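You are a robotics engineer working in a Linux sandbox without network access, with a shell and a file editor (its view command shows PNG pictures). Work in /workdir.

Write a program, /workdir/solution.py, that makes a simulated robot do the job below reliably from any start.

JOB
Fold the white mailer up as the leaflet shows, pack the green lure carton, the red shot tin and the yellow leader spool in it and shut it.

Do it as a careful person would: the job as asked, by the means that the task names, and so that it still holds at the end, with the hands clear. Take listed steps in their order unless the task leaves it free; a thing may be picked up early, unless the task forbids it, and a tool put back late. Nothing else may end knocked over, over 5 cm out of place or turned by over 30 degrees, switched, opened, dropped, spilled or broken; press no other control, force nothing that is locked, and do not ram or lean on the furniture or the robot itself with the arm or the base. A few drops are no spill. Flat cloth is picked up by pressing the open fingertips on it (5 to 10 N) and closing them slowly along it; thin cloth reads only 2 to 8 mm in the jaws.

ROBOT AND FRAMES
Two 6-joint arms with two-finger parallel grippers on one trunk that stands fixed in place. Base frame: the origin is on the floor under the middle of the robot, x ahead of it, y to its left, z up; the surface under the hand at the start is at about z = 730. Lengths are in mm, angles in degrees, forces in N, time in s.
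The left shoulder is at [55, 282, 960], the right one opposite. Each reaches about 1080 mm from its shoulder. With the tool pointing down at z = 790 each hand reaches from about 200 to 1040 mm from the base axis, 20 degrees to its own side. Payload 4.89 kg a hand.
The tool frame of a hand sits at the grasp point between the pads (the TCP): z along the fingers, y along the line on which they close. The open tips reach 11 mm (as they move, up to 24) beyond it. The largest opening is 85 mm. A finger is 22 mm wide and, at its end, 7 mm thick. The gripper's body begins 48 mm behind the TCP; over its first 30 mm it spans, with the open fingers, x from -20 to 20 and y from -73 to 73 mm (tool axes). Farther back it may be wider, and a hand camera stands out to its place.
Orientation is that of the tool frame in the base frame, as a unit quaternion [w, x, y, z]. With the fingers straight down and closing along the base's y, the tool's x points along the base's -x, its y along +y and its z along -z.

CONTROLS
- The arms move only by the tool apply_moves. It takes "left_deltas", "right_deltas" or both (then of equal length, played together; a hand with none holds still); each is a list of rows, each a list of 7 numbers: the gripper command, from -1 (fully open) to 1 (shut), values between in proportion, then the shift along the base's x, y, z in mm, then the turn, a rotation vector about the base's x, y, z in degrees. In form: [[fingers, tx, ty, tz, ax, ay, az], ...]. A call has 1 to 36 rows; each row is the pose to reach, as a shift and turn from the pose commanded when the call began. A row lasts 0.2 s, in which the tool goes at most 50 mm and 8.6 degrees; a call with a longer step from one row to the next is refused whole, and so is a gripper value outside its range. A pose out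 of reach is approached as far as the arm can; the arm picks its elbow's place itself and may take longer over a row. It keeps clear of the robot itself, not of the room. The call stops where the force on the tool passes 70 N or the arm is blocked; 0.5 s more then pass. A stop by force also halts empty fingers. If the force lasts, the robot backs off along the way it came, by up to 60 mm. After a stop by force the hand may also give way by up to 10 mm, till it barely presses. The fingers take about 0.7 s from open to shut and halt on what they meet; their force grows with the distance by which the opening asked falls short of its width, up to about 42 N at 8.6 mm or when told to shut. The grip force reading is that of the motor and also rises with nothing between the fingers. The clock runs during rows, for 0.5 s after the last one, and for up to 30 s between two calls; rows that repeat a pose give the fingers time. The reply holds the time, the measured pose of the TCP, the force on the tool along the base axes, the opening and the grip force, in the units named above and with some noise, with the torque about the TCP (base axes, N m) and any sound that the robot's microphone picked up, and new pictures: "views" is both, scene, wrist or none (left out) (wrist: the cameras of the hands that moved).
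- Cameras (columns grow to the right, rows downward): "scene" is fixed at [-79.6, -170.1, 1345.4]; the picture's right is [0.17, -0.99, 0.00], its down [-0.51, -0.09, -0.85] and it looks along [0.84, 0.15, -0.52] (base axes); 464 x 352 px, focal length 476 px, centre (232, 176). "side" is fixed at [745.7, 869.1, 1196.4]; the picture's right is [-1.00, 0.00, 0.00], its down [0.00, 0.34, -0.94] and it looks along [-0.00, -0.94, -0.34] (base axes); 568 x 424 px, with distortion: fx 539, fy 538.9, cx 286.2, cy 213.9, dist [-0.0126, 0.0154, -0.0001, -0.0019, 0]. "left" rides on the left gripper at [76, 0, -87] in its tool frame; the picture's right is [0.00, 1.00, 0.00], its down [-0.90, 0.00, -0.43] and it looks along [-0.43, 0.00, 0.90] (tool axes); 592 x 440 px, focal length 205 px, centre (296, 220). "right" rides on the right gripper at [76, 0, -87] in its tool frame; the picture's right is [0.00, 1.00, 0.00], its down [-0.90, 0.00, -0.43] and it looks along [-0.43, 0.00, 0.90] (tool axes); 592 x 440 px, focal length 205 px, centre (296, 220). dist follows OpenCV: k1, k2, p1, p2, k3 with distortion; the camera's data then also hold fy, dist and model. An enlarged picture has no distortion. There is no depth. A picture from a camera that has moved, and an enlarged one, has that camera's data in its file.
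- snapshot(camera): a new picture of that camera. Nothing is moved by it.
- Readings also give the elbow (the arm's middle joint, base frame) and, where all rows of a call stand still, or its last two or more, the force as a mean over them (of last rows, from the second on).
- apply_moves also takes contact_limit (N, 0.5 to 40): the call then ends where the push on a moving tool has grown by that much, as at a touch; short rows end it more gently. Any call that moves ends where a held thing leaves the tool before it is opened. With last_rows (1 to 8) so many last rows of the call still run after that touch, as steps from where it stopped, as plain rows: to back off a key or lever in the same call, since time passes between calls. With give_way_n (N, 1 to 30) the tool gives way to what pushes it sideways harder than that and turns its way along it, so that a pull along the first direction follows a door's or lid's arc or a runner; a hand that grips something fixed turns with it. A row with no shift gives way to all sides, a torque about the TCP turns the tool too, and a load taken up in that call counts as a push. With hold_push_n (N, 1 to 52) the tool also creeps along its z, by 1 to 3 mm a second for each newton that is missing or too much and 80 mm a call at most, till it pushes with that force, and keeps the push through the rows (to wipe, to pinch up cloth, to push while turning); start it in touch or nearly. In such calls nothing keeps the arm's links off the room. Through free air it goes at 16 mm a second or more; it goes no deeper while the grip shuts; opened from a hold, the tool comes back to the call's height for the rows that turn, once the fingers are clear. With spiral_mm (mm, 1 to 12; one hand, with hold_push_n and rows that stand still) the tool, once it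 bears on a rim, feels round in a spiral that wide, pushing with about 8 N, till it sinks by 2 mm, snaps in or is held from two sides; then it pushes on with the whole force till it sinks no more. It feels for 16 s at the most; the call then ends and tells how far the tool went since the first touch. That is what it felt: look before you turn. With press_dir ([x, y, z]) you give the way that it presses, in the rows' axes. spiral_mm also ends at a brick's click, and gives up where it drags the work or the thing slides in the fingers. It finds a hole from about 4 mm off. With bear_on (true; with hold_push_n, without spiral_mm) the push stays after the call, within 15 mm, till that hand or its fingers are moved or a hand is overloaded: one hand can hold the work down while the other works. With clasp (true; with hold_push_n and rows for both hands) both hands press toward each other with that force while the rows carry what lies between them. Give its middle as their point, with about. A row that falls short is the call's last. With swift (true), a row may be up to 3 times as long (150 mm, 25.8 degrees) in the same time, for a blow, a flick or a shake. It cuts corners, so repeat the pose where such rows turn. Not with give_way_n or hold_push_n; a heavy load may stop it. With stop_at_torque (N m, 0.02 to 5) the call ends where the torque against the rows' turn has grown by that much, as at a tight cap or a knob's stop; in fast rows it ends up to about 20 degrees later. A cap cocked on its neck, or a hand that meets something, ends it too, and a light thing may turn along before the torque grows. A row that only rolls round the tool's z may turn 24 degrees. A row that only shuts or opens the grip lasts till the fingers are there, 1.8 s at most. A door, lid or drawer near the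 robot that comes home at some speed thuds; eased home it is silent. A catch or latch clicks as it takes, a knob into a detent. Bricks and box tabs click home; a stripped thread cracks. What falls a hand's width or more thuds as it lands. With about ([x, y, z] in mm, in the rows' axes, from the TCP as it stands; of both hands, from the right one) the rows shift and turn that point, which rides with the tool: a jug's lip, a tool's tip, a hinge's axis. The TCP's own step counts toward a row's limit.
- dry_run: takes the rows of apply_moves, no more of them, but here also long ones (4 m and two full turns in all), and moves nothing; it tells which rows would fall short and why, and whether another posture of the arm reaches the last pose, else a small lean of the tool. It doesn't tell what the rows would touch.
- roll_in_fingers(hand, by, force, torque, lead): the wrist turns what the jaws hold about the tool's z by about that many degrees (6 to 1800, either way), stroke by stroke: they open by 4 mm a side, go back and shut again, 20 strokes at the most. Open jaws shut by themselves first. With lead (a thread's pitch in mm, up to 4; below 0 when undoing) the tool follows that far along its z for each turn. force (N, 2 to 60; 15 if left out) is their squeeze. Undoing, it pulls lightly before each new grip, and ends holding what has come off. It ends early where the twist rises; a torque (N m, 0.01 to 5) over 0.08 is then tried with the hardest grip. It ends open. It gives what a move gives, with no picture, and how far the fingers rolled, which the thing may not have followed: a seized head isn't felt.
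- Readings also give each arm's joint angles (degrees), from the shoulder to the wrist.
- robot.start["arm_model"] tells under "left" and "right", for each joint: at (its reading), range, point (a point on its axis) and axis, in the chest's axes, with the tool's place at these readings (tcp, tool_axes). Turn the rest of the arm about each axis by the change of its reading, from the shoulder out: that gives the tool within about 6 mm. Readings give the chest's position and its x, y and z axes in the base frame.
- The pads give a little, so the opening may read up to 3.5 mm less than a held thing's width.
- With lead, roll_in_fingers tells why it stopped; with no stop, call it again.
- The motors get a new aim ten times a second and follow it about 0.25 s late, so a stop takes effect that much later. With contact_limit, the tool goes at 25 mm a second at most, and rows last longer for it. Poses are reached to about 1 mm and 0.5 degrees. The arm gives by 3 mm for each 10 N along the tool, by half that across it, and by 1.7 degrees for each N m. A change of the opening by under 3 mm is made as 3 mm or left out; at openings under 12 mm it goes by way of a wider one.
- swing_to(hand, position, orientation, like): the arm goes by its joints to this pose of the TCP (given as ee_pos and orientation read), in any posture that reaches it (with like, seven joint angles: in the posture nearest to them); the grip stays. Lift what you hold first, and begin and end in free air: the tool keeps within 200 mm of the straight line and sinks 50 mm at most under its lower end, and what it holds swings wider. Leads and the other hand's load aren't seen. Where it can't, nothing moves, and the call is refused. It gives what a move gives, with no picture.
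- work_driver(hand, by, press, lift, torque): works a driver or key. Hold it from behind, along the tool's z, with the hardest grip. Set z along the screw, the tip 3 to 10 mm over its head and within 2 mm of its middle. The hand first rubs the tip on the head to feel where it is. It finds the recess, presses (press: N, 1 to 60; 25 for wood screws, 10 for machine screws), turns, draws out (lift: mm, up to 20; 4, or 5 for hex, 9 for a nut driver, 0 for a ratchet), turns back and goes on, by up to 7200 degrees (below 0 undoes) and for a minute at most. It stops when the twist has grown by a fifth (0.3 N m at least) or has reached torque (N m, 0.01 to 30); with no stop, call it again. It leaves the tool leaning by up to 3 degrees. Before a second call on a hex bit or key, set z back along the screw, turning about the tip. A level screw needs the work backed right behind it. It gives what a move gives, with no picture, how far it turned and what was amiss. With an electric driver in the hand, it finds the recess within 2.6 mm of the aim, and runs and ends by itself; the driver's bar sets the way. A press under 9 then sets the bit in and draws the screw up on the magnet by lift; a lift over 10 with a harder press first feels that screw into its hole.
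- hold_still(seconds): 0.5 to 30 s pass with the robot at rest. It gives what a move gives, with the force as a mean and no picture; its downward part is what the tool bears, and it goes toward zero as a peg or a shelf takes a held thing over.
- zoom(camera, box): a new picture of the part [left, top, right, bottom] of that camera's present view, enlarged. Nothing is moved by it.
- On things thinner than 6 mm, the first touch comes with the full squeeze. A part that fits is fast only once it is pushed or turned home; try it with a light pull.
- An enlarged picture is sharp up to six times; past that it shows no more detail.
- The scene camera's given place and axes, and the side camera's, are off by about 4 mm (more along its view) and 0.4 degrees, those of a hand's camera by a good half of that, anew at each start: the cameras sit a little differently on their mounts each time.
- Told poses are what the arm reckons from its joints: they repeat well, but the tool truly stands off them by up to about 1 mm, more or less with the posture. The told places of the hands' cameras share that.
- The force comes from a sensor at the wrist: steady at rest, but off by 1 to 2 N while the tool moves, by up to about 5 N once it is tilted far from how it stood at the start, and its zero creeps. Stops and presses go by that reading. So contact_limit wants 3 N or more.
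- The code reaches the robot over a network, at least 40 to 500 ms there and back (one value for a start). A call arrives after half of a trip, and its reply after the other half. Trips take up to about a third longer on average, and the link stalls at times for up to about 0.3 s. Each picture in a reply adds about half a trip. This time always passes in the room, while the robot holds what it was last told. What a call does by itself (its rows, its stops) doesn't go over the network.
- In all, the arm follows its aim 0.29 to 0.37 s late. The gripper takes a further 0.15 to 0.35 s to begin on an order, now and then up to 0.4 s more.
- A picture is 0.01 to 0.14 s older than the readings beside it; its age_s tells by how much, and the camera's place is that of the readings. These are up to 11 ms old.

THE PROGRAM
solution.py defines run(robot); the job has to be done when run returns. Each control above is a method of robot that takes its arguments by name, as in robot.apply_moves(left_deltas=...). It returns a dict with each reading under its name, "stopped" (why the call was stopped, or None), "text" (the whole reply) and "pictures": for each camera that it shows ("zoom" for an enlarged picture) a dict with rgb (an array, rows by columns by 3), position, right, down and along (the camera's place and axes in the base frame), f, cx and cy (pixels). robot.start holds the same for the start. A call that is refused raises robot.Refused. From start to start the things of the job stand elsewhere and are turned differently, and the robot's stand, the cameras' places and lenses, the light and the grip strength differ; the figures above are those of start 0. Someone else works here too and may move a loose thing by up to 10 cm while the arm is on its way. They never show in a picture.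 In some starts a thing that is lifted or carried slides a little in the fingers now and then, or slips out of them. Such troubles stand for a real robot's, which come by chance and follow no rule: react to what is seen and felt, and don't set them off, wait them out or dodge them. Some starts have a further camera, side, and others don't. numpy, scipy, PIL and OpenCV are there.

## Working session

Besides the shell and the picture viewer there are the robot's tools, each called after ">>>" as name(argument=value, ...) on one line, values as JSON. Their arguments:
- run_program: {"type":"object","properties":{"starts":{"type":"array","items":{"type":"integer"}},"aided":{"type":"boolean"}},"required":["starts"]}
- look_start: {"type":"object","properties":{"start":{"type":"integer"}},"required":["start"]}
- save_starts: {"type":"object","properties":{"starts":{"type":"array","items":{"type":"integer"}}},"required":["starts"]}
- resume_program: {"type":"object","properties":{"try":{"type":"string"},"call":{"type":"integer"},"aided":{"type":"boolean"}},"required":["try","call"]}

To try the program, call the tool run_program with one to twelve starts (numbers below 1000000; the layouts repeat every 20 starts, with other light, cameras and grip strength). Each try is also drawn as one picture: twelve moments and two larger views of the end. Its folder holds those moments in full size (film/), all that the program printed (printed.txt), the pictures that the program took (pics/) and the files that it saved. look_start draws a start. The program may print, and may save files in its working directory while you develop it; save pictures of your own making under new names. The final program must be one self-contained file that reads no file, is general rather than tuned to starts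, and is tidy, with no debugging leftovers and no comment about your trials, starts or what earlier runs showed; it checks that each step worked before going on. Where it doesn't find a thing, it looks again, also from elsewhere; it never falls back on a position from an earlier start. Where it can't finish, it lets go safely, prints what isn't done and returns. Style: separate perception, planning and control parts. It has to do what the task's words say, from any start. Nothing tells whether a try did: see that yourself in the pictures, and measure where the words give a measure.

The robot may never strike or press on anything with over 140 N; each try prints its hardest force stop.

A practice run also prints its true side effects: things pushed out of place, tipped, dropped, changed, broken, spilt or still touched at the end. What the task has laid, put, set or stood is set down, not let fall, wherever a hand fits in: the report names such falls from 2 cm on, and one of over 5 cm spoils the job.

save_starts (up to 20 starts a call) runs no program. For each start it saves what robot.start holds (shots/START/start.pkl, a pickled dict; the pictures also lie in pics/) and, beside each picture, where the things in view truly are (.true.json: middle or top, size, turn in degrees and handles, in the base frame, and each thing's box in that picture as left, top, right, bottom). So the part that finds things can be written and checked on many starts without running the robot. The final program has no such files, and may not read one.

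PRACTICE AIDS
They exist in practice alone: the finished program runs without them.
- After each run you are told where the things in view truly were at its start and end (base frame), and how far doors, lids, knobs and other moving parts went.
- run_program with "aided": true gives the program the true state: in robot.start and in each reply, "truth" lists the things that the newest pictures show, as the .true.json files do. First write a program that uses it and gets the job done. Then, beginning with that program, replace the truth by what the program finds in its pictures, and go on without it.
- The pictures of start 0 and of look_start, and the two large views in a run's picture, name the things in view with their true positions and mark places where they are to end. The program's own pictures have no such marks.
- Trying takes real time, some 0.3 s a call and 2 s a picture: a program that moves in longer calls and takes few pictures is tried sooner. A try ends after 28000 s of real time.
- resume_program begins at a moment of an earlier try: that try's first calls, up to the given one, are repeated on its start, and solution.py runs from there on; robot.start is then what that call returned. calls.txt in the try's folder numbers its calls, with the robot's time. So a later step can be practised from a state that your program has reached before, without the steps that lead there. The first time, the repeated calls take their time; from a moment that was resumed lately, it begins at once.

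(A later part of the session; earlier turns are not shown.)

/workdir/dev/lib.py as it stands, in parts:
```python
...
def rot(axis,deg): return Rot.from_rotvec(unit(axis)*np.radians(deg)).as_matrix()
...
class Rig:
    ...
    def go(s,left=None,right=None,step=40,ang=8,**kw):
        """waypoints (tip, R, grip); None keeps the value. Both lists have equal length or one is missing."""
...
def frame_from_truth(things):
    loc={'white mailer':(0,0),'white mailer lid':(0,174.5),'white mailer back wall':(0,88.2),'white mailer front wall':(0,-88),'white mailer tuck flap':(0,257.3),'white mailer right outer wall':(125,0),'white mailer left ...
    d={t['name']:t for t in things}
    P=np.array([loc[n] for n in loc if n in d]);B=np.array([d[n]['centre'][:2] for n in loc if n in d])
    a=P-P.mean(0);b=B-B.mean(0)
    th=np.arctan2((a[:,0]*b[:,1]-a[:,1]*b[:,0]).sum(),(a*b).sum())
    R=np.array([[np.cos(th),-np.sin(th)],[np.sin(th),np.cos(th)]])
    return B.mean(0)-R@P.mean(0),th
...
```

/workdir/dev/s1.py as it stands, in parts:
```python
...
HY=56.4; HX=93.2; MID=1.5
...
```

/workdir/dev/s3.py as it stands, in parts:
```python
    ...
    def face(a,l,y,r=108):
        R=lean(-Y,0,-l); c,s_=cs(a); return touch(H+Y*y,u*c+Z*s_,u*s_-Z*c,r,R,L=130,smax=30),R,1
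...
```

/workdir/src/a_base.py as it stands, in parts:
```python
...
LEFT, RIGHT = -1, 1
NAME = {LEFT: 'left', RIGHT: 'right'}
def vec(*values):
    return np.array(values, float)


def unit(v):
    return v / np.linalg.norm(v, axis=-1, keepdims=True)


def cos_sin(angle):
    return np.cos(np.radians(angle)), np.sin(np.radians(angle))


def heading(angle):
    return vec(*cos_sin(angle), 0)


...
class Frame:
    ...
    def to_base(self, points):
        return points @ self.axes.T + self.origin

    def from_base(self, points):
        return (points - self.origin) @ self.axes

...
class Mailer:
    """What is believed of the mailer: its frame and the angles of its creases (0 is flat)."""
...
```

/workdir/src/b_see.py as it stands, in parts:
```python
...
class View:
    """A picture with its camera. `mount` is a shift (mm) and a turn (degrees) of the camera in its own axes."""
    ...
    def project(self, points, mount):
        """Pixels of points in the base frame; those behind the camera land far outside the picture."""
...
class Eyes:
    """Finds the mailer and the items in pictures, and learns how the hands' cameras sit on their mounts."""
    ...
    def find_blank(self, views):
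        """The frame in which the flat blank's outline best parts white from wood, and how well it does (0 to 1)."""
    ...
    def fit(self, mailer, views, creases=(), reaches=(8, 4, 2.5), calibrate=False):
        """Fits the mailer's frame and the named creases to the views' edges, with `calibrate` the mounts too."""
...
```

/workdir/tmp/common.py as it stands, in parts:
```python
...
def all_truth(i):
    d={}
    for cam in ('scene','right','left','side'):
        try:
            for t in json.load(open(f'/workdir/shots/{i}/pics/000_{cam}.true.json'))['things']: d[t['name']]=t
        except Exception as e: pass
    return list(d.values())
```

```bash
cd /workdir && grep -h -i -E "LEFT TOOL|out of reach|ABORT|TOUCH|stopped" runs/*/printed.txt | cut -c1-520 | awk '!s[substr($0,length($0)-80)]++' | head -14; head -5 runs/041_start6/calls.txt | cut -c1-200; ls runs/041_start6/pics | head -4; cat $(ls runs/041_start6/pics/*zoom*.json | head -1); echo; cat shots/6/pics/000_scene.json; echo; python3 - <<'P'
import sys; sys.path.insert(0,'tmp'); from common import *
import pickle
np.set_printoptions(precision=0,suppress=True,linewidth=200)
print([t for t in all_truth(4) if 'leaf' in t['name']])
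for i in range(20):
    T=all_truth(i); o,th=frame_from_truth(T); R=np.array([[np.cos(th),-np.sin(th)],[np.sin(th),np.cos(th)]])
    L=lambda p:np.r_[R.T@(np.array(p[:2])-o),p[2]-754]
    st=pickle.load(open(f'shots/{i}/start.pkl','rb'))
    print(i,L(st['left_ee_pos']),L(st['right_ee_pos']),sorted(t['name'] for t in T if 'mailer' not in t['name'] and t['name'].split()[0] not in('green','red','yellow')))
P
```

```text
  STOP stopped in row 8 (right hand): the force on the tool changed by as much as was asked; the commanded pose now lies on the row's line, as far along as the tool got
touch L t=9.3 | l tip[ -29.8 -138.4    0. ] err[0. 0. 0.] F[ 0.  -0.1  0.2] w0.0 | r tip[45.1  9.4  6.2] err[-0.1  0.1  0. ] F[ 3.4 -2.6 26. ] w0.0 stopped in row 5 (left hand): TOUCH
edge t=14.0 | l tip[ -29.6 -130.3    0.9] err[0. 0. 0.] F[-0.1 -0.4  0.1] w0.0 | r tip[45.1  9.4  6.2] err[-0.1  0.1  0. ] F[ 3.6 -2.2 25.9] w0.0 stopped in row 11 (left hand): TOUCH
edge at [ -29.4 -127.     0.8] ['stopped in row 4 (left hand): TOUCH']
edge at [ -29.5 -127.1    0.1] ['stopped in row 4 (left hand): TOUCH']
edge at [ -29.6 -128.2    0. ] ['stopped in row 3 (left hand): TOUCH']
in0 6 [-116.9    4.4] [-0.4 -0.3] stopped in row 2 (left hand): the held thing left the tool; the commanded pose is now the measured one
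  SHORT left 107.3 ['left hand out of reach, approached as far as the arm can: row 11 (row 11: joint 3 at its end (1 is at the shoulder); short by 13.0 mm and 1.0 degrees)']
down t=37.6 | l tip[-30.1  79.3 131.4] err[0. 0. 0.] F[-0.4 -1.5 -0.5] w2.8 stops so far: 1, the hardest at 70 N stopped in row 4 (left hand): the force on the tool passed its limit at 70 N (the readings are from after the stop); the commanded pose is now the measured one
100 t=44.3 | l tip[-31.9  69.7 128. ] err[-1.8 -9.6 -3.4] F[ 2.4 -2.2 -1.8] w3.2 | r tip[ 26.4  96.6 159.5] err[0. 0. 0.] F[-0.8  1.4  0.9] w0.0 stops so far: 2, the hardest at 70 N stopped in row 11 (right hand): the force on the tool passed its limit at 70 N (the readings are from after the stop) (hand on the other arm); the commanded pose is now the measured one
  SHORT right 16.7 ["right hand out of reach, approached as far as the arm can: row 14 (row 14: the arm would meet the robot's body; short by 17.0 mm and 8.0 degrees)", 'stops so far: 2, the hardest at 70 N']
  SHORT right 31.9 ["right hand out of reach, approached as far as the arm can: row 1 (row 1: the arm would meet the robot's body; short by 1.0 mm and 7.0 degrees)", 'stops so far: 2, the hardest at 70 N']
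ABORT t=79.7 | l tip[-30.2 -49.1  62.5] err[ -0.2  -3.2 -15.2] F[ 0.2  0.1 -0.4] w2.8 | r tip[225.1 -23.2 101.2] err[-12.6  -2.2  88.2] F[-0.5 -0.5 -0.7] w0.0 right hand out of reach, approached as far as the arm can: row 14 (row 14: the arm would meet the robot's body; short by 25.0 mm and 0.0 degrees)
    abort M[-1.4  5.  17. ] yaw-0 tilt16 BW=71 FW=74 LBE=-3 RBE=77 RFE=77
1 4.8 s apply_moves
2 6.5 s apply_moves
3 8.7 s apply_moves
4 12.2 s apply_moves
5 15.4 s apply_moves
165_zoom.json
165_zoom.png
168_zoom.json
168_zoom.png
{"position": [794.8, 979.7, 1178.6], "right": [-0.9879, 0.1554, 0.0], "down": [0.0526, 0.3345, -0.9409], "along": [-0.1462, -0.9295, -0.3387], "f": 1673.8, "cx": 76.6, "cy": 282.4, "age_s": 0.046}
{"position": [-161.6, 110.9, 1382.1], "right": [-0.0572, -0.9984, 0.0], "down": [-0.5452, 0.0313, -0.8377], "along": [0.8364, -0.048, -0.5461], "f": 469.9, "cx": 232.0, "cy": 176.0, "age_s": 0.059}
[{'name': 'leaflet', 'centre': [970.0, -270.0, 863.0], 'size': [420.0, 193.0, 265.0], 'yaw': 45.0, 'tilt': 0, 'foot_top_z': [730.0, 995.0], 'box': [85, 138, 236, 230]}]
0 [-216. -340.  226.] [ 94. 184. 233.] []
1 [-236. -302.  256.] [ 63.   6. 289.] []
2 [-353. -311.  300.] [  8. 143. 222.] []
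3 [-457. -256.  218.] [ 57. 151. 217.] []
4 [-328. -242.  316.] [  1. 272. 231.] ['leaflet', 'reel foot']
5 [-117. -305.  253.] [156.  17. 316.] []
6 [-221. -264.  268.] [ 46. 152. 249.] []
7 [-288. -305.  304.] [ 54. 116. 309.] []
8 [-340. -258.  306.] [ 66.  97. 268.] []
9 [-353. -210.  214.] [ 75. 187. 226.] []
10 [-157. -284.  311.] [ 21.  86. 218.] []
11 [-205. -404.  252.] [116. 103. 256.] []
12 [-464.  -99.  253.] [100. 257. 312.] []
13 [-304. -250.  242.] [126. 164. 229.] []
14 [-287. -341.  292.] [125. 149. 237.] []
15 [-291. -301.  303.] [ 41. 114. 235.] []
16 [-167. -313.  298.] [  8. 206. 239.] []
17 [-290. -170.  239.] [ 58. 169. 246.] []
18 [-627. -313.  229.] [138. 237. 218.] []
19 [-471. -167.  263.] [ 84. 192. 309.] []
```

View /workdir/runs/041_start6/film.png

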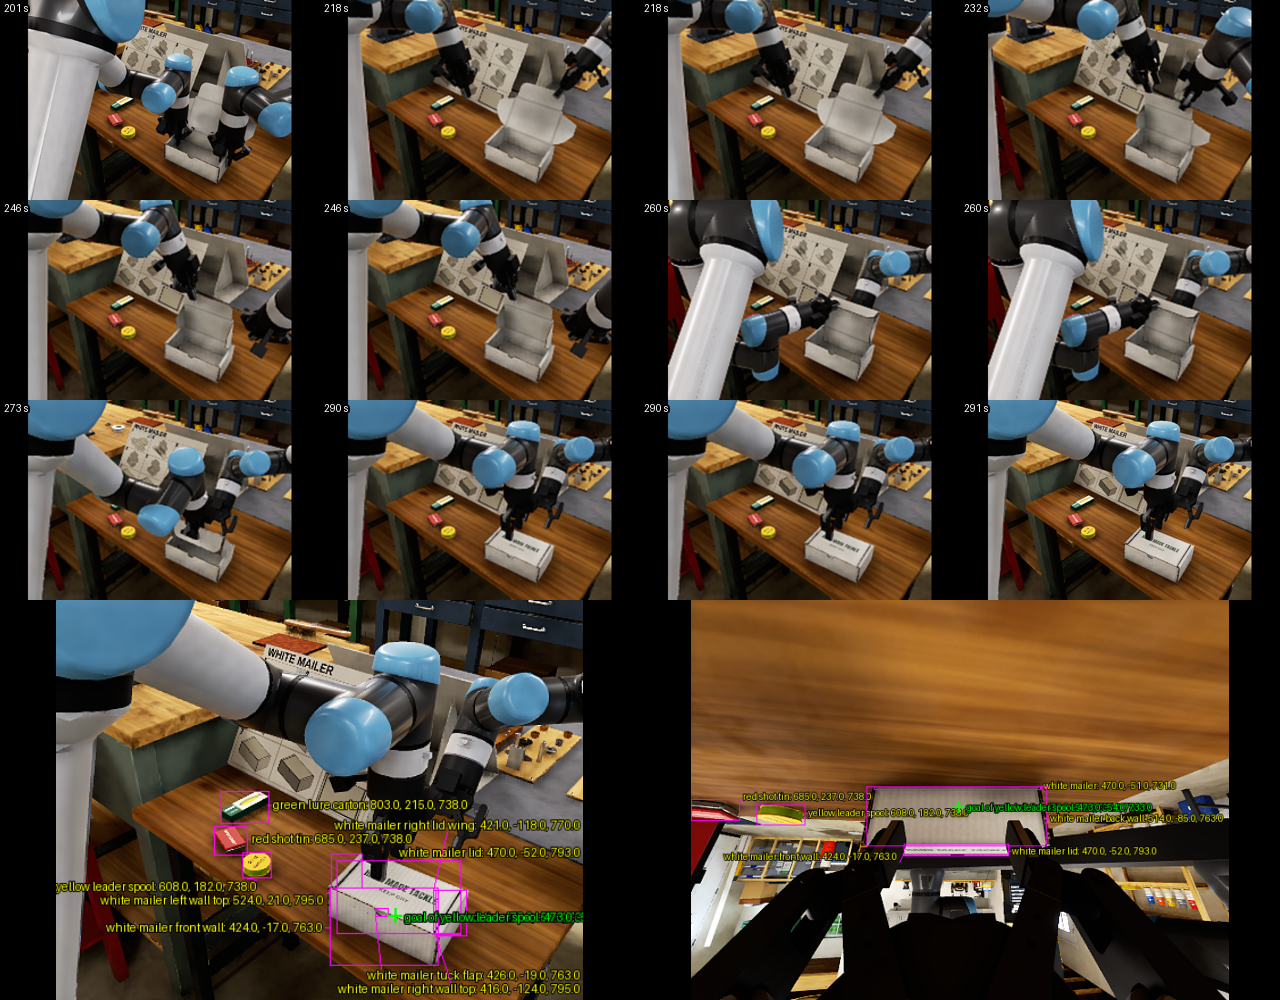

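```bash
cd /workdir && cat > src/c_plan.py <<'E'


# ======================================================================================================================
# Planning: the hands' paths, in the mailer's frame. Paths for a side are laid out on the right and mirrored.
# ======================================================================================================================

TIP = 24.0                      # from the TCP to the shut fingertips
RIGHTWARD, BACKWARD, LEFTWARD, FORWARD = 0, 90, 180, -90
LID_HINGE = vec(0, 58.6, RIM)


class Way(namedtuple('Way', 'tip axes width', defaults=(0,))):
    """A pose of a hand and the opening of its jaws."""

    def moved(self, *offset):
        return self._replace(tip=self.tip + vec(*offset))

    def drawn_back(self, distance):
        return self.moved(*(-distance * self.axes[:, 2]))

    def opened(self, width):
        return self._replace(width=width)

    def turned(self, turn, about):
        return Way(about + turn @ (self.tip - about), turn @ self.axes, self.width)

    def on(self, side):
        flip = vec(side, 1, 1)
        return Way(self.tip * flip, flip[:, None] * self.axes * vec(1, side, 1), self.width)


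def on(side, path):
    return [way.on(side) for way in path]


def upright(camera, lean_x=0, lean_y=0):
    """Tool axes with the fingers down and the camera toward a heading, then the body leaning toward +x and +y."""
    axes = np.column_stack([heading(camera), np.cross(-Z, heading(camera)), -Z])
    lean = np.hypot(lean_x, lean_y)
    return rot(vec(-lean_y, lean_x, 0), lean) @ axes if lean else axes


def at(x, y, z, camera, lean_x=0, lean_y=0, width=0):
    return Way(vec(x, y, z), upright(camera, lean_x, lean_y), width)


def shortfall(width):
    """How far the fingertips stay behind the shut ones at this opening."""
    return 56.75 - np.sqrt(57.15 ** 2 - (width / 2 - 5.6) ** 2)


def pad_at(point, axes, width, toward):
    """The pose that puts the inner edge of the open fingertip that lies toward a direction on a point."""
    return Way(point + axes[:, 2] * shortfall(width) - axes[:, 1] * np.sign(axes[:, 1] @ toward) * width / 2, axes, width)


def along_panel(outward, angle, up=Z):
    """For a panel folded by an angle: the way out from its crease, and the normal of its outer face."""
    c, s = cos_sin(angle)
    return c * outward + s * up, s * outward - c * up


def on_face(hinge, outward, radius, angle, off=MID):
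    out, normal = along_panel(outward, angle)
    return hinge + radius * out + off * normal


FINGERS = np.array([(a * (11 if back <= 40 else 19.5), b * np.interp(back, (7, 7.01, 40, 48, 80), (6.5, 13, 13, 30, 60)), -back)
                    for back in (*range(101), 7.01) for a in (-1, 1) for b in (-1, 1)])


def touching(hinge, out, normal, radius, axes, length, depth=100, gap=MID):
    """The pose in which the first `depth` mm of the shut fingers touch a panel, their tips `radius` from its crease."""
    points = FINGERS[-FINGERS[:, 2] <= depth] @ axes.T
    points = points[radius + points @ out <= length]
    return Way(hinge + radius * out + normal * (gap + np.max(-points @ normal)), axes)


SURVEY = ({LEFT: at(-150, -10, 180, LEFTWARD, width=85), RIGHT: at(110, 50, 170, RIGHTWARD, width=85)},
          {LEFT: at(-130, -20, 150, FORWARD, width=85), RIGHT: at(110, 30, 150, FORWARD, width=85)})


# ---- Front and back wall ---------------------------------------------------------------------------------------------

HOLD_X = -30
PRESS_FLOOR = at(50, 30, 9, RIGHTWARD, 25, 15)
PRESS_BACK = at(60, 106, 10, RIGHTWARD, 28, 22)
OVER_RIGHT = at(170, 70, 190, RIGHTWARD, 10, width=85)


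def holding_front(forward=0):
    """The left hand pinching the front wall, which leans outward by that angle."""
    return at(HOLD_X, -HY, 30, LEFTWARD, -15).turned(rot(X, forward), vec(0, -HY, MID))


def front_lift():
    """A pad drags the front wall's edge up by friction; the jaws then straddle the wall. Gives the four legs."""
    hinge, edge, axes = vec(HOLD_X, -HY, MID), vec(HOLD_X, -HY - WALL, 0), upright(LEFTWARD, 0, -5)

    def pad(point, axes=axes):
        return pad_at(point, axes, 60, -Y)

    def peel(angle):
        return pad(on_face(hinge, -Y, WALL - 6, angle, 0) - Z * (MID + 1) * cos_sin(angle)[0])

    approach = [pad(edge + vec(0, -6, 90)), pad(edge + vec(0, -6, 6))]
    catch = [pad(edge + vec(0, -5, -1)), pad(edge + vec(0, -2, -1))] + [peel(a) for a in (0, 0, 3, 6, 10, 15)]
    swing = [peel(a) for a in (22, 32, 45, 58, 70, 80, 90)]
    straddle = [pad(on_face(hinge, -Y, r, a) - drop * Z) for r, a, drop in
                ((63, 70, 0), (68, 50, 0), (76, 36, 0), (76, 22, 0), (63, 42, 12))]
    straddle += [pad(on_face(hinge, -Y, WALL, 62) - 20 * Z, holding_front().axes), holding_front().opened(60)]
    return approach, catch, swing, straddle + [holding_front()] * 4


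def floor_swing(angle, lean):
    """The left hand with the floor swung up about the back crease; at the top the hand leans forward by `lean`."""
    c, s = cos_sin(angle)
    return holding_front(lean * angle / 98).moved(0, 2 * HY * (1 - c), 2 * HY * s)


def back_fold(start, deepest=168):
    """The right hand lifts the lid from `start` degrees and over-folds the back wall. Gives the four legs."""
    hinge, length = vec(35, HY, MID), WALL + LID + TUCK

    def under_edge(angle, lean, beyond=0):
        axes = upright(RIGHTWARD, 0, lean)
        finger = 26 * axes[:, 2] + 11 * np.sign(axes[1, 1]) * axes[:, 1]
        return Way(on_face(hinge, Y, length - 3 + beyond, angle, 0) + finger, axes)

    def push(radius, angle, off, lean):
        return Way(on_face(hinge - 10 * X, Y, radius, angle, off), upright(RIGHTWARD, 0, lean))

    first = under_edge(start - 8, 0, 14)
    approach = [first.moved(100, 0, 50), first.moved(60, 0, 0), first]
    lift = [under_edge(a, lean) for a, lean in ((start - 4, 0), (46, 0), (56, 8), (66, 18)) if a >= start - 4]
    lift += [touching(hinge, *along_panel(Y, a), r, upright(RIGHTWARD, 0, lean), length)
             for r, a, lean in ((170, 72, 30), (130, 80, 38), (85, 88, 42), (52, 94, 42))]
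    over = [push(*k) for k in ((55, 115, 6, 42), (56, 130, 5, 40), (56, 142, 4, 36), (56, 152, 4, 34))]
    over += [push(56, deepest, 4, 34)] * 4
    release = [push(*k) for k in ((56, 140, 4, 38), (55, 120, 6, 44), (52, 100, 8, 50), (46, 80, 14, 58))]
    return approach, lift, over, release + [at(110, 110, 30, RIGHTWARD, 20, 54), at(170, 110, 35, -15, 28, 30)]


# ---- Ears and side walls ---------------------------------------------------------------------------------------------

def ear_way(end, angle, radius, height, camera, lean_x, lean_y, gap=MID):
    """Shut fingers on the back (end 1) or front (end -1) ear, folded by an angle."""
    hinge = vec(EAR_X, end * HY + 0.1 * height * (end > 0), height)
    way = touching(hinge, *along_panel(X, angle, -end * Y), radius, upright(camera, lean_x, lean_y), 51, 54 - height, gap)
    return Way(vec(*way.tip[:2], height), way.axes)


def back_ear(side):
    fold = [ear_way(1, *k) for k in (
        (-25, 48, 30, -30, 30, -18, 6), (0, 46, 26, -30, 30, -18), (30, 44, 20, -40, 26, -16), (60, 42, 16, -55, 20, -14),
        (90, 40, 12, -70, 12, -12), (120, 38, 10, -85, 6, -12), (145, 38, 10, -90, 4, -12), (172, 38, 10, -90, 4, -12))]
    leave = [at(112, 12, 14, FORWARD, 8, -5), at(122, 0, 75, FORWARD, 5)]
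    return on(side, [fold[0].moved(30, 0, 10)] + fold + fold[-1:] * 4 + fold[-2:3:-1] + leave)


def front_ear(side):
    fold = [ear_way(-1, *k) for k in (
        (-12, 40, 28, -90, 5, 0, 6), (0, 40, 26, -90, 5, 0), (30, 40, 22, -90, 5, 0), (60, 40, 20, -90, 5, 0),
        (90, 38, 18, -90, 5, 0), (120, 36, 16, -90, 5, 4), (145, 36, 16, -90, 5, 10), (168, 36, 16, -90, 5, 12))]
    leave = [at(115, -20, 22, FORWARD, 5), at(150, -30, 110, FORWARD, 5, -5)]
    return on(side, [fold[0].moved(0, 0, 47)] + fold + fold[-1:] * 4 + fold[-2:3:-1] + leave)


def holding_side(side):
    return at(EAR_X, 0, 30, FORWARD).on(side)


def side_raise(side):
    """The other hand tips the mailer so that the fingers get under the flat side flap, which they raise and bend over.

    Gives the legs as pairs of paths, for the working and the holding hand.
    """
    if side == RIGHT:
        pivot, axis, tip = vec(0, HY, MID), -X, 33

        def holder(share):
            front = vec(0, -HY, MID)
            return holding_front().moved(*(pivot + rot(axis, tip * share) @ (front - pivot) - front))
    else:
        pivot, axis, tip = vec(-HX, 0, 0), -Y, 10

        def holder(share):
            return holding_side(LEFT).turned(rot(axis, tip * share), pivot).on(LEFT)

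    hinge = vec(HX, 0, MID)

    def under_edge(share, angle, radius=103):
        axes = upright(FORWARD, 0, -38)
        edge = pivot + rot(axis, tip * share) @ (on_face(hinge - 52 * Y, X, radius, angle) - pivot)
        return Way(edge + 22 * axes[:, 2] + 11 * axes[:, 0] + 10 * X, axes)

    def on_flap(angle, lean, y, radius=108):
        return touching(hinge + y * Y, *along_panel(X, angle), radius, upright(FORWARD, 0, -lean), 130, 30)

    def bend(angle, lean, y, radius=42):
        c, s = cos_sin(angle / 2)
        crease = vec(HX - STRIP * s, y, RIM + STRIP * c)
        return touching(crease, *along_panel(X, 90 + angle), radius, upright(FORWARD, 0, -lean), 61, 30)

    start = under_edge(1, 0)
    enter = [Way(vec(190, -70, 130), start.axes), start.moved(0, -35, 10), start.moved(0, -35, -9), start.moved(0, 0, -9)]
    stages = ((0.94, 3), (0.76, 12), (0.52, 24), (0.24, 37), (0, 50))
    over = [under_edge(0, 64, 112), on_flap(78, 36, -38, 102), on_flap(92, 30, -30),
            bend(25, 24, -22), bend(45, 16, -14), bend(62, 8, -6), bend(78, 0, 0, 40)]
    return ((on(side, enter), [holder(0), holder(1)]),
            (on(side, [under_edge(*k) for k in stages]), [holder(share) for share, _ in stages]),
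            (on(side, over), [holder(0)]))


def side_roll(side, height):
    """The jaws open over the bent flap, roll it in, and push its tabs home. Gives the three legs."""
    def jaws(x, z, lean=0, width=None, squeeze=0):
        c, s = cos_sin(lean)
        width = width or (95 - x + min(37, 66 - z) * s) / c
        return pad_at(vec(x, 0, z), upright(FORWARD, -lean), width, -X).opened(width - squeeze)

    roll = [jaws(49, height, 0, width) for width in (8, 16, 24, 32, 40, 48, 56, 62, 66, 66)]
    roll += [jaws(*k) for k in ((50, 56, 0, 66), (50, 55, 0, 60), (50, 54, 0, 53), (50, 52), (51, 45, 3), (52, 38, 6),
                                (56, 32, 10), *[(61, 27, 10)] * 3, (67, 25, 10), *[(72, 25, 10)] * 3)]
    grip = holding_side(RIGHT)
    squeeze = [jaws(77, 26, 9, squeeze=3)] * 4 + [jaws(81, 27, 5, squeeze=6)] * 4 + [grip.moved(0, 0, -2)] * 4
    home = [grip.moved(0, 0, -depth) for depth in (6, 6, 10, 10, 14, 14, 14)]
    return on(side, roll), on(side, squeeze), on(side, home)


def side_flatten(side):
    """The jaws let go of the side wall and the shut fingertips press its top level."""
    top = holding_side(side).moved(0, 0, 50)
    press = [top.moved(0, 0, -depth) for depth in (0, 0, 12, 19, 25, 25, 25)]
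    return [top.moved(0, 0, -58).opened(20)] * 3 + [top.opened(20)] + press + [top.moved(0, 0, 5)]


def side_grasp(side):
    grip = holding_side(side)
    return [grip.moved(0, 0, 55).opened(30)] * 3 + [grip.opened(30)] + [grip] * 4


def carry(grip, dx, dy, turn):
    """The holding hand slides the mailer over the table."""
    shares = np.linspace(0, 1, int(max(np.hypot(dx, dy) / 25, abs(turn) / 6)) + 2)
    path = [grip.turned(rot(Z, turn * share), 0 * Z).moved(dx * share, dy * share, 4) for share in shares]
    return path + [path[-1].moved(0, 0, -4)]


# ---- Lid: its angle is taken from the shut lid, a tuck's from the lid's plane ------------------------------------------

def lid_turn(lid):
    return rot(X, 90 - lid)


def on_lid(lid, x, inward, radius):
    return LID_HINGE + lid_turn(lid) @ vec(x, -inward, radius)


def holding_tuck(side, lid, tuck=0, press=0):
    """A hand pinching the tuck flap from beyond its edge, pressing the lid toward its hinge by `press` mm."""
    turn = lid_turn(lid - tuck)
    return Way(on_lid(lid, 45, 0, LID - press) + turn @ (36 * Z), turn @ upright(RIGHTWARD, 20)).on(side)


def tuck_grasp(side, lid, width):
    grip = holding_tuck(side, lid)
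    return [grip.moved(*(lid_turn(lid) @ (47 * Z))).opened(width), grip.opened(width)] + [grip] * 4


def wing_fold(side, lid):
    """Gives the legs toward a wing, through its over-fold and away."""
    turn = lid_turn(lid)

    def push(angle, radius, lean_x, lean_y, gap=MID):
        out, normal = along_panel(turn @ X, angle, turn @ -Y)
        return touching(on_lid(lid, LID_X, 0, 62), out, normal, radius, turn @ upright(FORWARD, lean_x, -lean_y), 53, 28, gap)

    fold = [push(*k) for k in ((-10, 42, 20, 0, 5), (0, 42, 20, 0), (30, 42, 20, 5), (60, 42, 20, 12), (90, 40, 18, 20),
                               (120, 40, 15, 28), (150, 40, 12, 34), (176, 40, 12, 36))]
    approach = [Way(vec(170, 20, 230), fold[0].axes), fold[0].moved(*(turn @ vec(40, 0, 60)))]
    leave = [push(65, 50, 20, 12, 6), Way(on_lid(lid, 150, 50, 130), fold[3].axes)]
    return on(side, approach), on(side, fold + fold[-1:] * 10 + fold[-2:3:-1]), on(side, leave)


BACKSTOP = [at(190, 40, 190, RIGHTWARD, 10, 0, 70), at(150, 130, 80, BACKWARD, 0, 42, 70),
            at(0, 110, 60, BACKWARD, 0, 42, 70), at(0, 64, 36, BACKWARD, 0, 42, 70)]
BACKSTOP_PLAY = 4.5             # how far the mailer slides before its back wall bears on the backstop


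def tuck_fold():
    """The left hand twists the tuck flap in, brings the lid forward and lets go. Gives the two legs."""
    twist = [holding_tuck(LEFT, lid, tuck, 2) for lid, tuck in ((80, 12), (84, 30), (90, 48), (97, 66), (104, 84))]
    twist += [holding_tuck(LEFT, 110, 103, 2)] * 6
    back = [holding_tuck(LEFT, *k) for k in ((100, 92), (85, 76), (70, 62), (58, 52), (58, 52), (70, 56), (80, 56))]
    free = back[-1].opened(30)
    return twist, back + [free] * 3 + [free.moved(*(lid_turn(80 - 56) @ (44 * Z)))]


def astride(lid, tuck):
    """Open jaws astride the tuck's crease, one fingertip on the lid and one on the tuck flap."""
    on_top, on_tuck = on_lid(lid, 0, -MID, LID - 26), on_lid(lid, 0, 0, LID) + lid_turn(lid - tuck) @ vec(0, MID, 32)
    width, across = np.linalg.norm(on_top - on_tuck), unit(on_top - on_tuck)
    if across[2] < 0:
        return pad_at(on_tuck, upright(LEFTWARD), min(width, 38), -Y)
    return pad_at(on_tuck, np.column_stack([-X, across, np.cross(-X, across)]), width, -Y)


def lid_shut(lid, tuck):
    """The left hand steers the tuck flap in behind the front wall and presses the lid down. Gives the three legs."""
    first = astride(lid, tuck)
    steer = [astride(*k) for k in ((74, 75), (65, 92), (55, 108), *[(45, 118)] * 4, (35, 120), *[(24, 116)] * 3)
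             if k[0] < lid]
    press = [pad_at(on_lid(angle, 0, -MID, LID - 26), upright(LEFTWARD, 0, -lean), width, Y) for angle, lean, width in
             ((22, 20, 48), (16, 10, 54), (8, 5, 54), (0, 0, 54), *[(-2, 0, 54)] * 4)]
    return [first._replace(tip=vec(-40, -70, 250)), first.moved(0, 0, 30), first], steer, press
E
python3 - <<'P'
import sys
exec(open('dev/starts.py').read()); 
D={}
for f in ('starts','lib','s1','s2','s3','s4','s5','s6'): exec(open(f'dev/{f}.py').read(),D)
N={}
for f in ('a_base','b_see','c_plan'): exec(open(f'src/{f}.py').read(),N)
import numpy as np
np.set_printoptions(precision=1,suppress=True,linewidth=200)
def cmp(a,b): print(a.tip-b[0],round(float(abs(a.axes-b[1]).max()),3),round(a.width-(1-b[2])*42.5,1) if len(b)>2 else '',end=' | ')
for w,k in zip(N['back_ear'](-1)[1:],D['BACK_EAR']): cmp(w,D['mirror'](-1,*k))
print()
for w,k in zip(N['front_ear'](-1)[1:],D['FRONT_EAR']): cmp(w,D['mirror'](-1,*k))
print()
for w,k in zip(N['wing_fold'](-1,85)[1],D['wing_path'](-1,85)[0][1:]): cmp(w,k)
print()
for k in ((80,56),(74,75),(65,92),(55,108),(45,118),(35,120),(24,116)): cmp(N['astride'](*k),D['astride'](*k)); print(N['astride'](*k).axes[:,2])
cmp(N['holding_tuck'](-1,110,103,2),D['tuck_grip'](-1,110,103,press=2)); cmp(N['holding_front'](25),D['held'](None,fwd=25))
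cmp(N['lid_shut'](80,56)[2][0],D['lid_push'](22,20,48))
P
```

```text
[ 0.1 -0.1  0. ] 0.0 0.0 | [0.  0.3 0. ] 0.0 0.0 | [ 0.4 -0.4  0. ] 0.0 0.0 | [ 0.2 -0.6  0. ] 0.0 0.0 | [ 0.4 -0.4  0. ] 0.0 0.0 | [-0.3 -0.1  0. ] 0.0 0.0 | [-0.3  0.2  0. ] 0.0 0.0 | [-0.3 -0.4  0. ] 0.0 0.0 | 
[-0.1  0.1  0. ] 0.0 0.0 | [0.  0.1 0. ] 0.0 0.0 | [-0.2 -0.3  0. ] 0.0 0.0 | [-0.3  0.4  0. ] 0.0 0.0 | [ 0.2 -0.4  0. ] 0.0 0.0 | [-0.1  0.5  0. ] 0.0 0.0 | [ 0.1 -0.4  0. ] 0.0 0.0 | [0.4 0.1 0. ] 0.0 0.0 | 
[-0.1 -0.7 -0.1] 0.0 0.0 | [ 0.  0. -0.] 0.0 0.0 | [ 0. -0. -0.] 0.0 0.0 | [ 0. -0. -0.] 0.0 0.0 | [0. 0. 0.] 0.0 0.0 | [0. 0. 0.] 0.0 0.0 | [0. 0. 0.] 0.0 0.0 | [0. 0. 0.] 0.0 0.0 | [0. 0. 0.] 0.0 0.0 | 
[0. 0. 0.] 0.0 0.0 | [-0. -0. -1.]
[0. 0. 0.] 0.0 0.0 | [-0. -0. -1.]
[0. 0. 0.] 0.0 0.0 | [-0. -0. -1.]
[0. 0. 0.] 0.0 -0.0 | [ 0.   0.1 -1. ]
[0. 0. 0.] 0.0 -0.0 | [ 0.   0.4 -0.9]
[0. 0. 0.] 0.0 0.0 | [ 0.   0.6 -0.8]
[0. 0. 0.] 0.0 0.0 | [ 0.   0.7 -0.7]
[ 0.  0. -0.] 0.0 0.0 | [ 0.  0. -0.] 0.0  | [-0.  0.  0.] 0.0 0.0 | 
```

```bash
cd /workdir && cat > src/e_arms.py <<'E'


# ======================================================================================================================
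# Control: the arms
# ======================================================================================================================

class Failure(Exception):
    """A step that could not be done."""


class Arms:
    """Plays paths on the robot and reads its senses. `aims` holds the commanded poses, in the base frame."""

    def __init__(self, robot):
        self.robot, self.reply, self.heard = robot, robot.start, ''
        self.aims = {side: self.measured(side) for side in NAME}

    def width(self, side):
        return self.reply[f'{NAME[side]}_grip_width']

    def force(self, side):
        return np.array(self.reply[f'{NAME[side]}_wrist_force'])

    def measured(self, side):
        axes = Rotation.from_quat(np.roll(self.reply[f'{NAME[side]}_orientation'], -1)).as_matrix()
        return Way(self.reply[f'{NAME[side]}_ee_pos'] + TIP * axes[:, 2], axes, min(self.width(side), 85))

    def aim(self, side, frame):
        return self.aims[side].out_of_base(frame)

    def take_stock(self, side):
        """Takes the measured pose as the commanded one, as the robot does after a stop."""
        self.aims[side] = self.measured(side).opened(self.aims[side].width)

    def rows(self, paths, step, turn):
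        """Splits paths of the base frame into rows that the hands play together."""
        rows, last = {side: [] for side in paths}, dict(self.aims)
        for index in range(max(map(len, paths.values()))):
            goals = {side: path[min(index, len(path) - 1)] for side, path in paths.items()}
            turns = {side: Rotation.from_matrix(goals[side].axes @ last[side].axes.T) for side in paths}
            count = int(np.ceil(max(max(np.linalg.norm(goals[side].tip - last[side].tip) / step,
                                        np.degrees(turns[side].magnitude()) / turn, 0.5) for side in paths) - 1e-6))
            for side, goal in goals.items():
                rows[side] += [Way(last[side].tip + (goal.tip - last[side].tip) * share,
                                   Rotation.from_rotvec(turns[side].as_rotvec() * share).as_matrix() @ last[side].axes,
                                   goal.width) for share in np.arange(1, count + 1) / count]
            last |= goals
        return rows

    def send(self, rows, **options):
        for side, ways in rows.items():
            aim = self.aims[side]
            options[f'{NAME[side]}_deltas'] = [
                [float(np.clip(1 - 2 * way.width / 85, -1, 1)), *(way.tcp() - aim.tcp()).tolist(),
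                 *Rotation.from_matrix(way.axes @ aim.axes.T).as_rotvec(degrees=True).tolist()] for way in ways]
        self.reply = self.robot.apply_moves(**options)
        self.heard += self.reply.get('heard') or ''
        self.aims |= {side: ways[-1] for side, ways in rows.items()}

    def move(self, frame, paths, step=40, turn=8, carrying=False, **options):
        """Plays paths given in a frame, `step` mm a row at most. Tells whether a touch or a lost load ended them."""
        rows = self.rows({side: [way.in_base(frame) for way in path] for side, path in paths.items()}, step, turn)
        while all(rows.values()):
            self.send({side: ways[:36] for side, ways in rows.items()}, **options)
            text, played = self.reply['text'], 36
            short = 'out of reach' in text
            if self.reply['stopped'] or short:
                played = int(re.search(r'(?:stopped in|arm can:) row (\d+)', text).group(1))
                for side, ways in rows.items():
                    self.aims[side] = ways[played - 1]
                    self.take_stock(side)
                if short or 'passed its limit' in text or 'blocked' in text:
                    raise Failure('an arm could not follow its path')
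                if carrying or 'left the tool' not in text:
                    return True
                rows = {side: ways[max(played - 1, 1):] for side, ways in rows.items()}
                rows = self.rows({side: ways[:1] for side, ways in rows.items()}, step, turn, rows)
            rows = {side: ways[played:] for side, ways in rows.items()}
        return False

    def press(self, side, force):
        """Presses straight down and keeps pressing while the other hand works."""
        self.send({side: [self.aims[side]] * 5}, hold_push_n=force, bear_on=True, press_dir=[0, 0, -1])
        self.take_stock(side)

    def lift_off(self, side, frame):
        """Ends a press."""
        self.move(frame, {side: [self.aim(side, frame).moved(0, 0, rise) for rise in (25, 30, 30)]}, 45)
        self.take_stock(side)

    def look(self, *cameras):
        return [View(camera, self.robot.snapshot(camera=camera)['pictures'][camera]) for camera in cameras]

    def look_closer(self, view, centre, radius, mount):
        """An enlarged picture of what lies round a point in a fixed camera's view."""
        size = vec(*view.blue.shape[::-1])
        half = np.minimum(size / 2, size / size[1] * radius * view.data['f'] / np.linalg.norm(centre - view.position))
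        middle = np.clip(view.project(centre, mount), half, size - half)
        box = [int(v) for v in (*(middle - half), *(middle + half))]
        return View(view.camera, self.robot.zoom(camera=view.camera, box=box)['pictures']['zoom'])
E
python3 - <<'P'
import re
p='src/e_arms.py'; s=open(p).read()
a=s.index('    def move(self'); b=s.index('    def press(self')
s=s[:a]+'''    def move(self, frame, paths, step=40, turn=8, carrying=False, **options):
        """Plays paths given in a frame, `step` mm a row at most. Tells whether a touch or a lost load ended them."""
        rows = self.rows({side: [way.in_base(frame) for way in path] for side, path in paths.items()}, step, turn)
        while all(rows.values()):
            self.send({side: ways[:36] for side, ways in rows.items()}, **options)
            text = self.reply['text']
            if not self.reply['stopped'] and 'out of reach' not in text:
                rows = {side: ways[36:] for side, ways in rows.items()}
                continue
            row = re.search(r'(?:stopped in|arm can:) row (\\d+)', text)
            played = int(row.group(1)) if row else 1
            for side, ways in rows.items():
                self.aims[side] = self.measured(side).opened(ways[played - 1].width)
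            if 'as much as was asked' in text or (carrying and 'left the tool' in text):
                return True
            if 'left the tool' not in text:
                raise Failure('an arm could not follow its path')
            rows = self.rows({side: ways[played - 1:] for side, ways in rows.items()}, 45, 8.5)
        return False

'''+s[b:]
open(p,'w').write(s)
p='src/c_plan.py'; s=open(p).read()
s=s.replace('''    def on(self, side):
''','''    def tcp(self):
        return self.tip - TIP * self.axes[:, 2]

    def in_base(self, frame):
        return Way(frame.to_base(self.tip), frame.axes @ self.axes, self.width)

    def out_of_base(self, frame):
        return Way(frame.from_base(self.tip), frame.axes.T @ self.axes, self.width)

    def on(self, side):
''')
open(p,'w').write(s)
P
cat > dev/x_survey.py <<'E'
import pickle
def run(robot):
    arms, eyes = Arms(robot), Eyes()
    views=[View(k,p) for k,p in robot.start['pictures'].items()]
    frame,q=eyes.find_blank(views)
    m=eyes.fit(Mailer(frame),[v for v in views if v.camera in NAME.values()],reaches=(12,8,4))
    out=dict(truth=robot.start['truth'],start={k:v for k,v in robot.start.items() if k!='truth'},views=[])
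    def keep(tag,vs): out['views']+=[(tag,v.camera,v.data) for v in vs]
    for i,p in enumerate(SURVEY):
        arms.move(m.frame,{s:[w,w] for s,w in p.items()},45); keep(f's{i}',arms.look('left','right'))
    arms.move(m.frame,{LEFT:[at(-300,-90,170,FORWARD,0,-10,85)]*2},45); keep('items',arms.look('left'))
    arms.move(m.frame,{LEFT:front_lift()[0][:1]*2,RIGHT:[PRESS_FLOOR.moved(0,0,80)]*2},45); keep('hover',arms.look('left','right'))
    sc=[v for v in views if v.camera=='scene'][0]
    keep('zoom',[arms.look_closer(sc,m.frame.to_base(vec(0,50,0)),200,np.zeros(6))])
    rep=robot.snapshot(camera='scene'); out['truth2']=rep['truth']
    pickle.dump(out,open('survey.pkl','wb')); print(rep.keys(), arms.reply['time_s'])
E
cat src/a_base.py src/b_see.py src/c_plan.py src/e_arms.py dev/x_survey.py > solution.py; python3 -m py_compile solution.py
```

```text
(no output)
```

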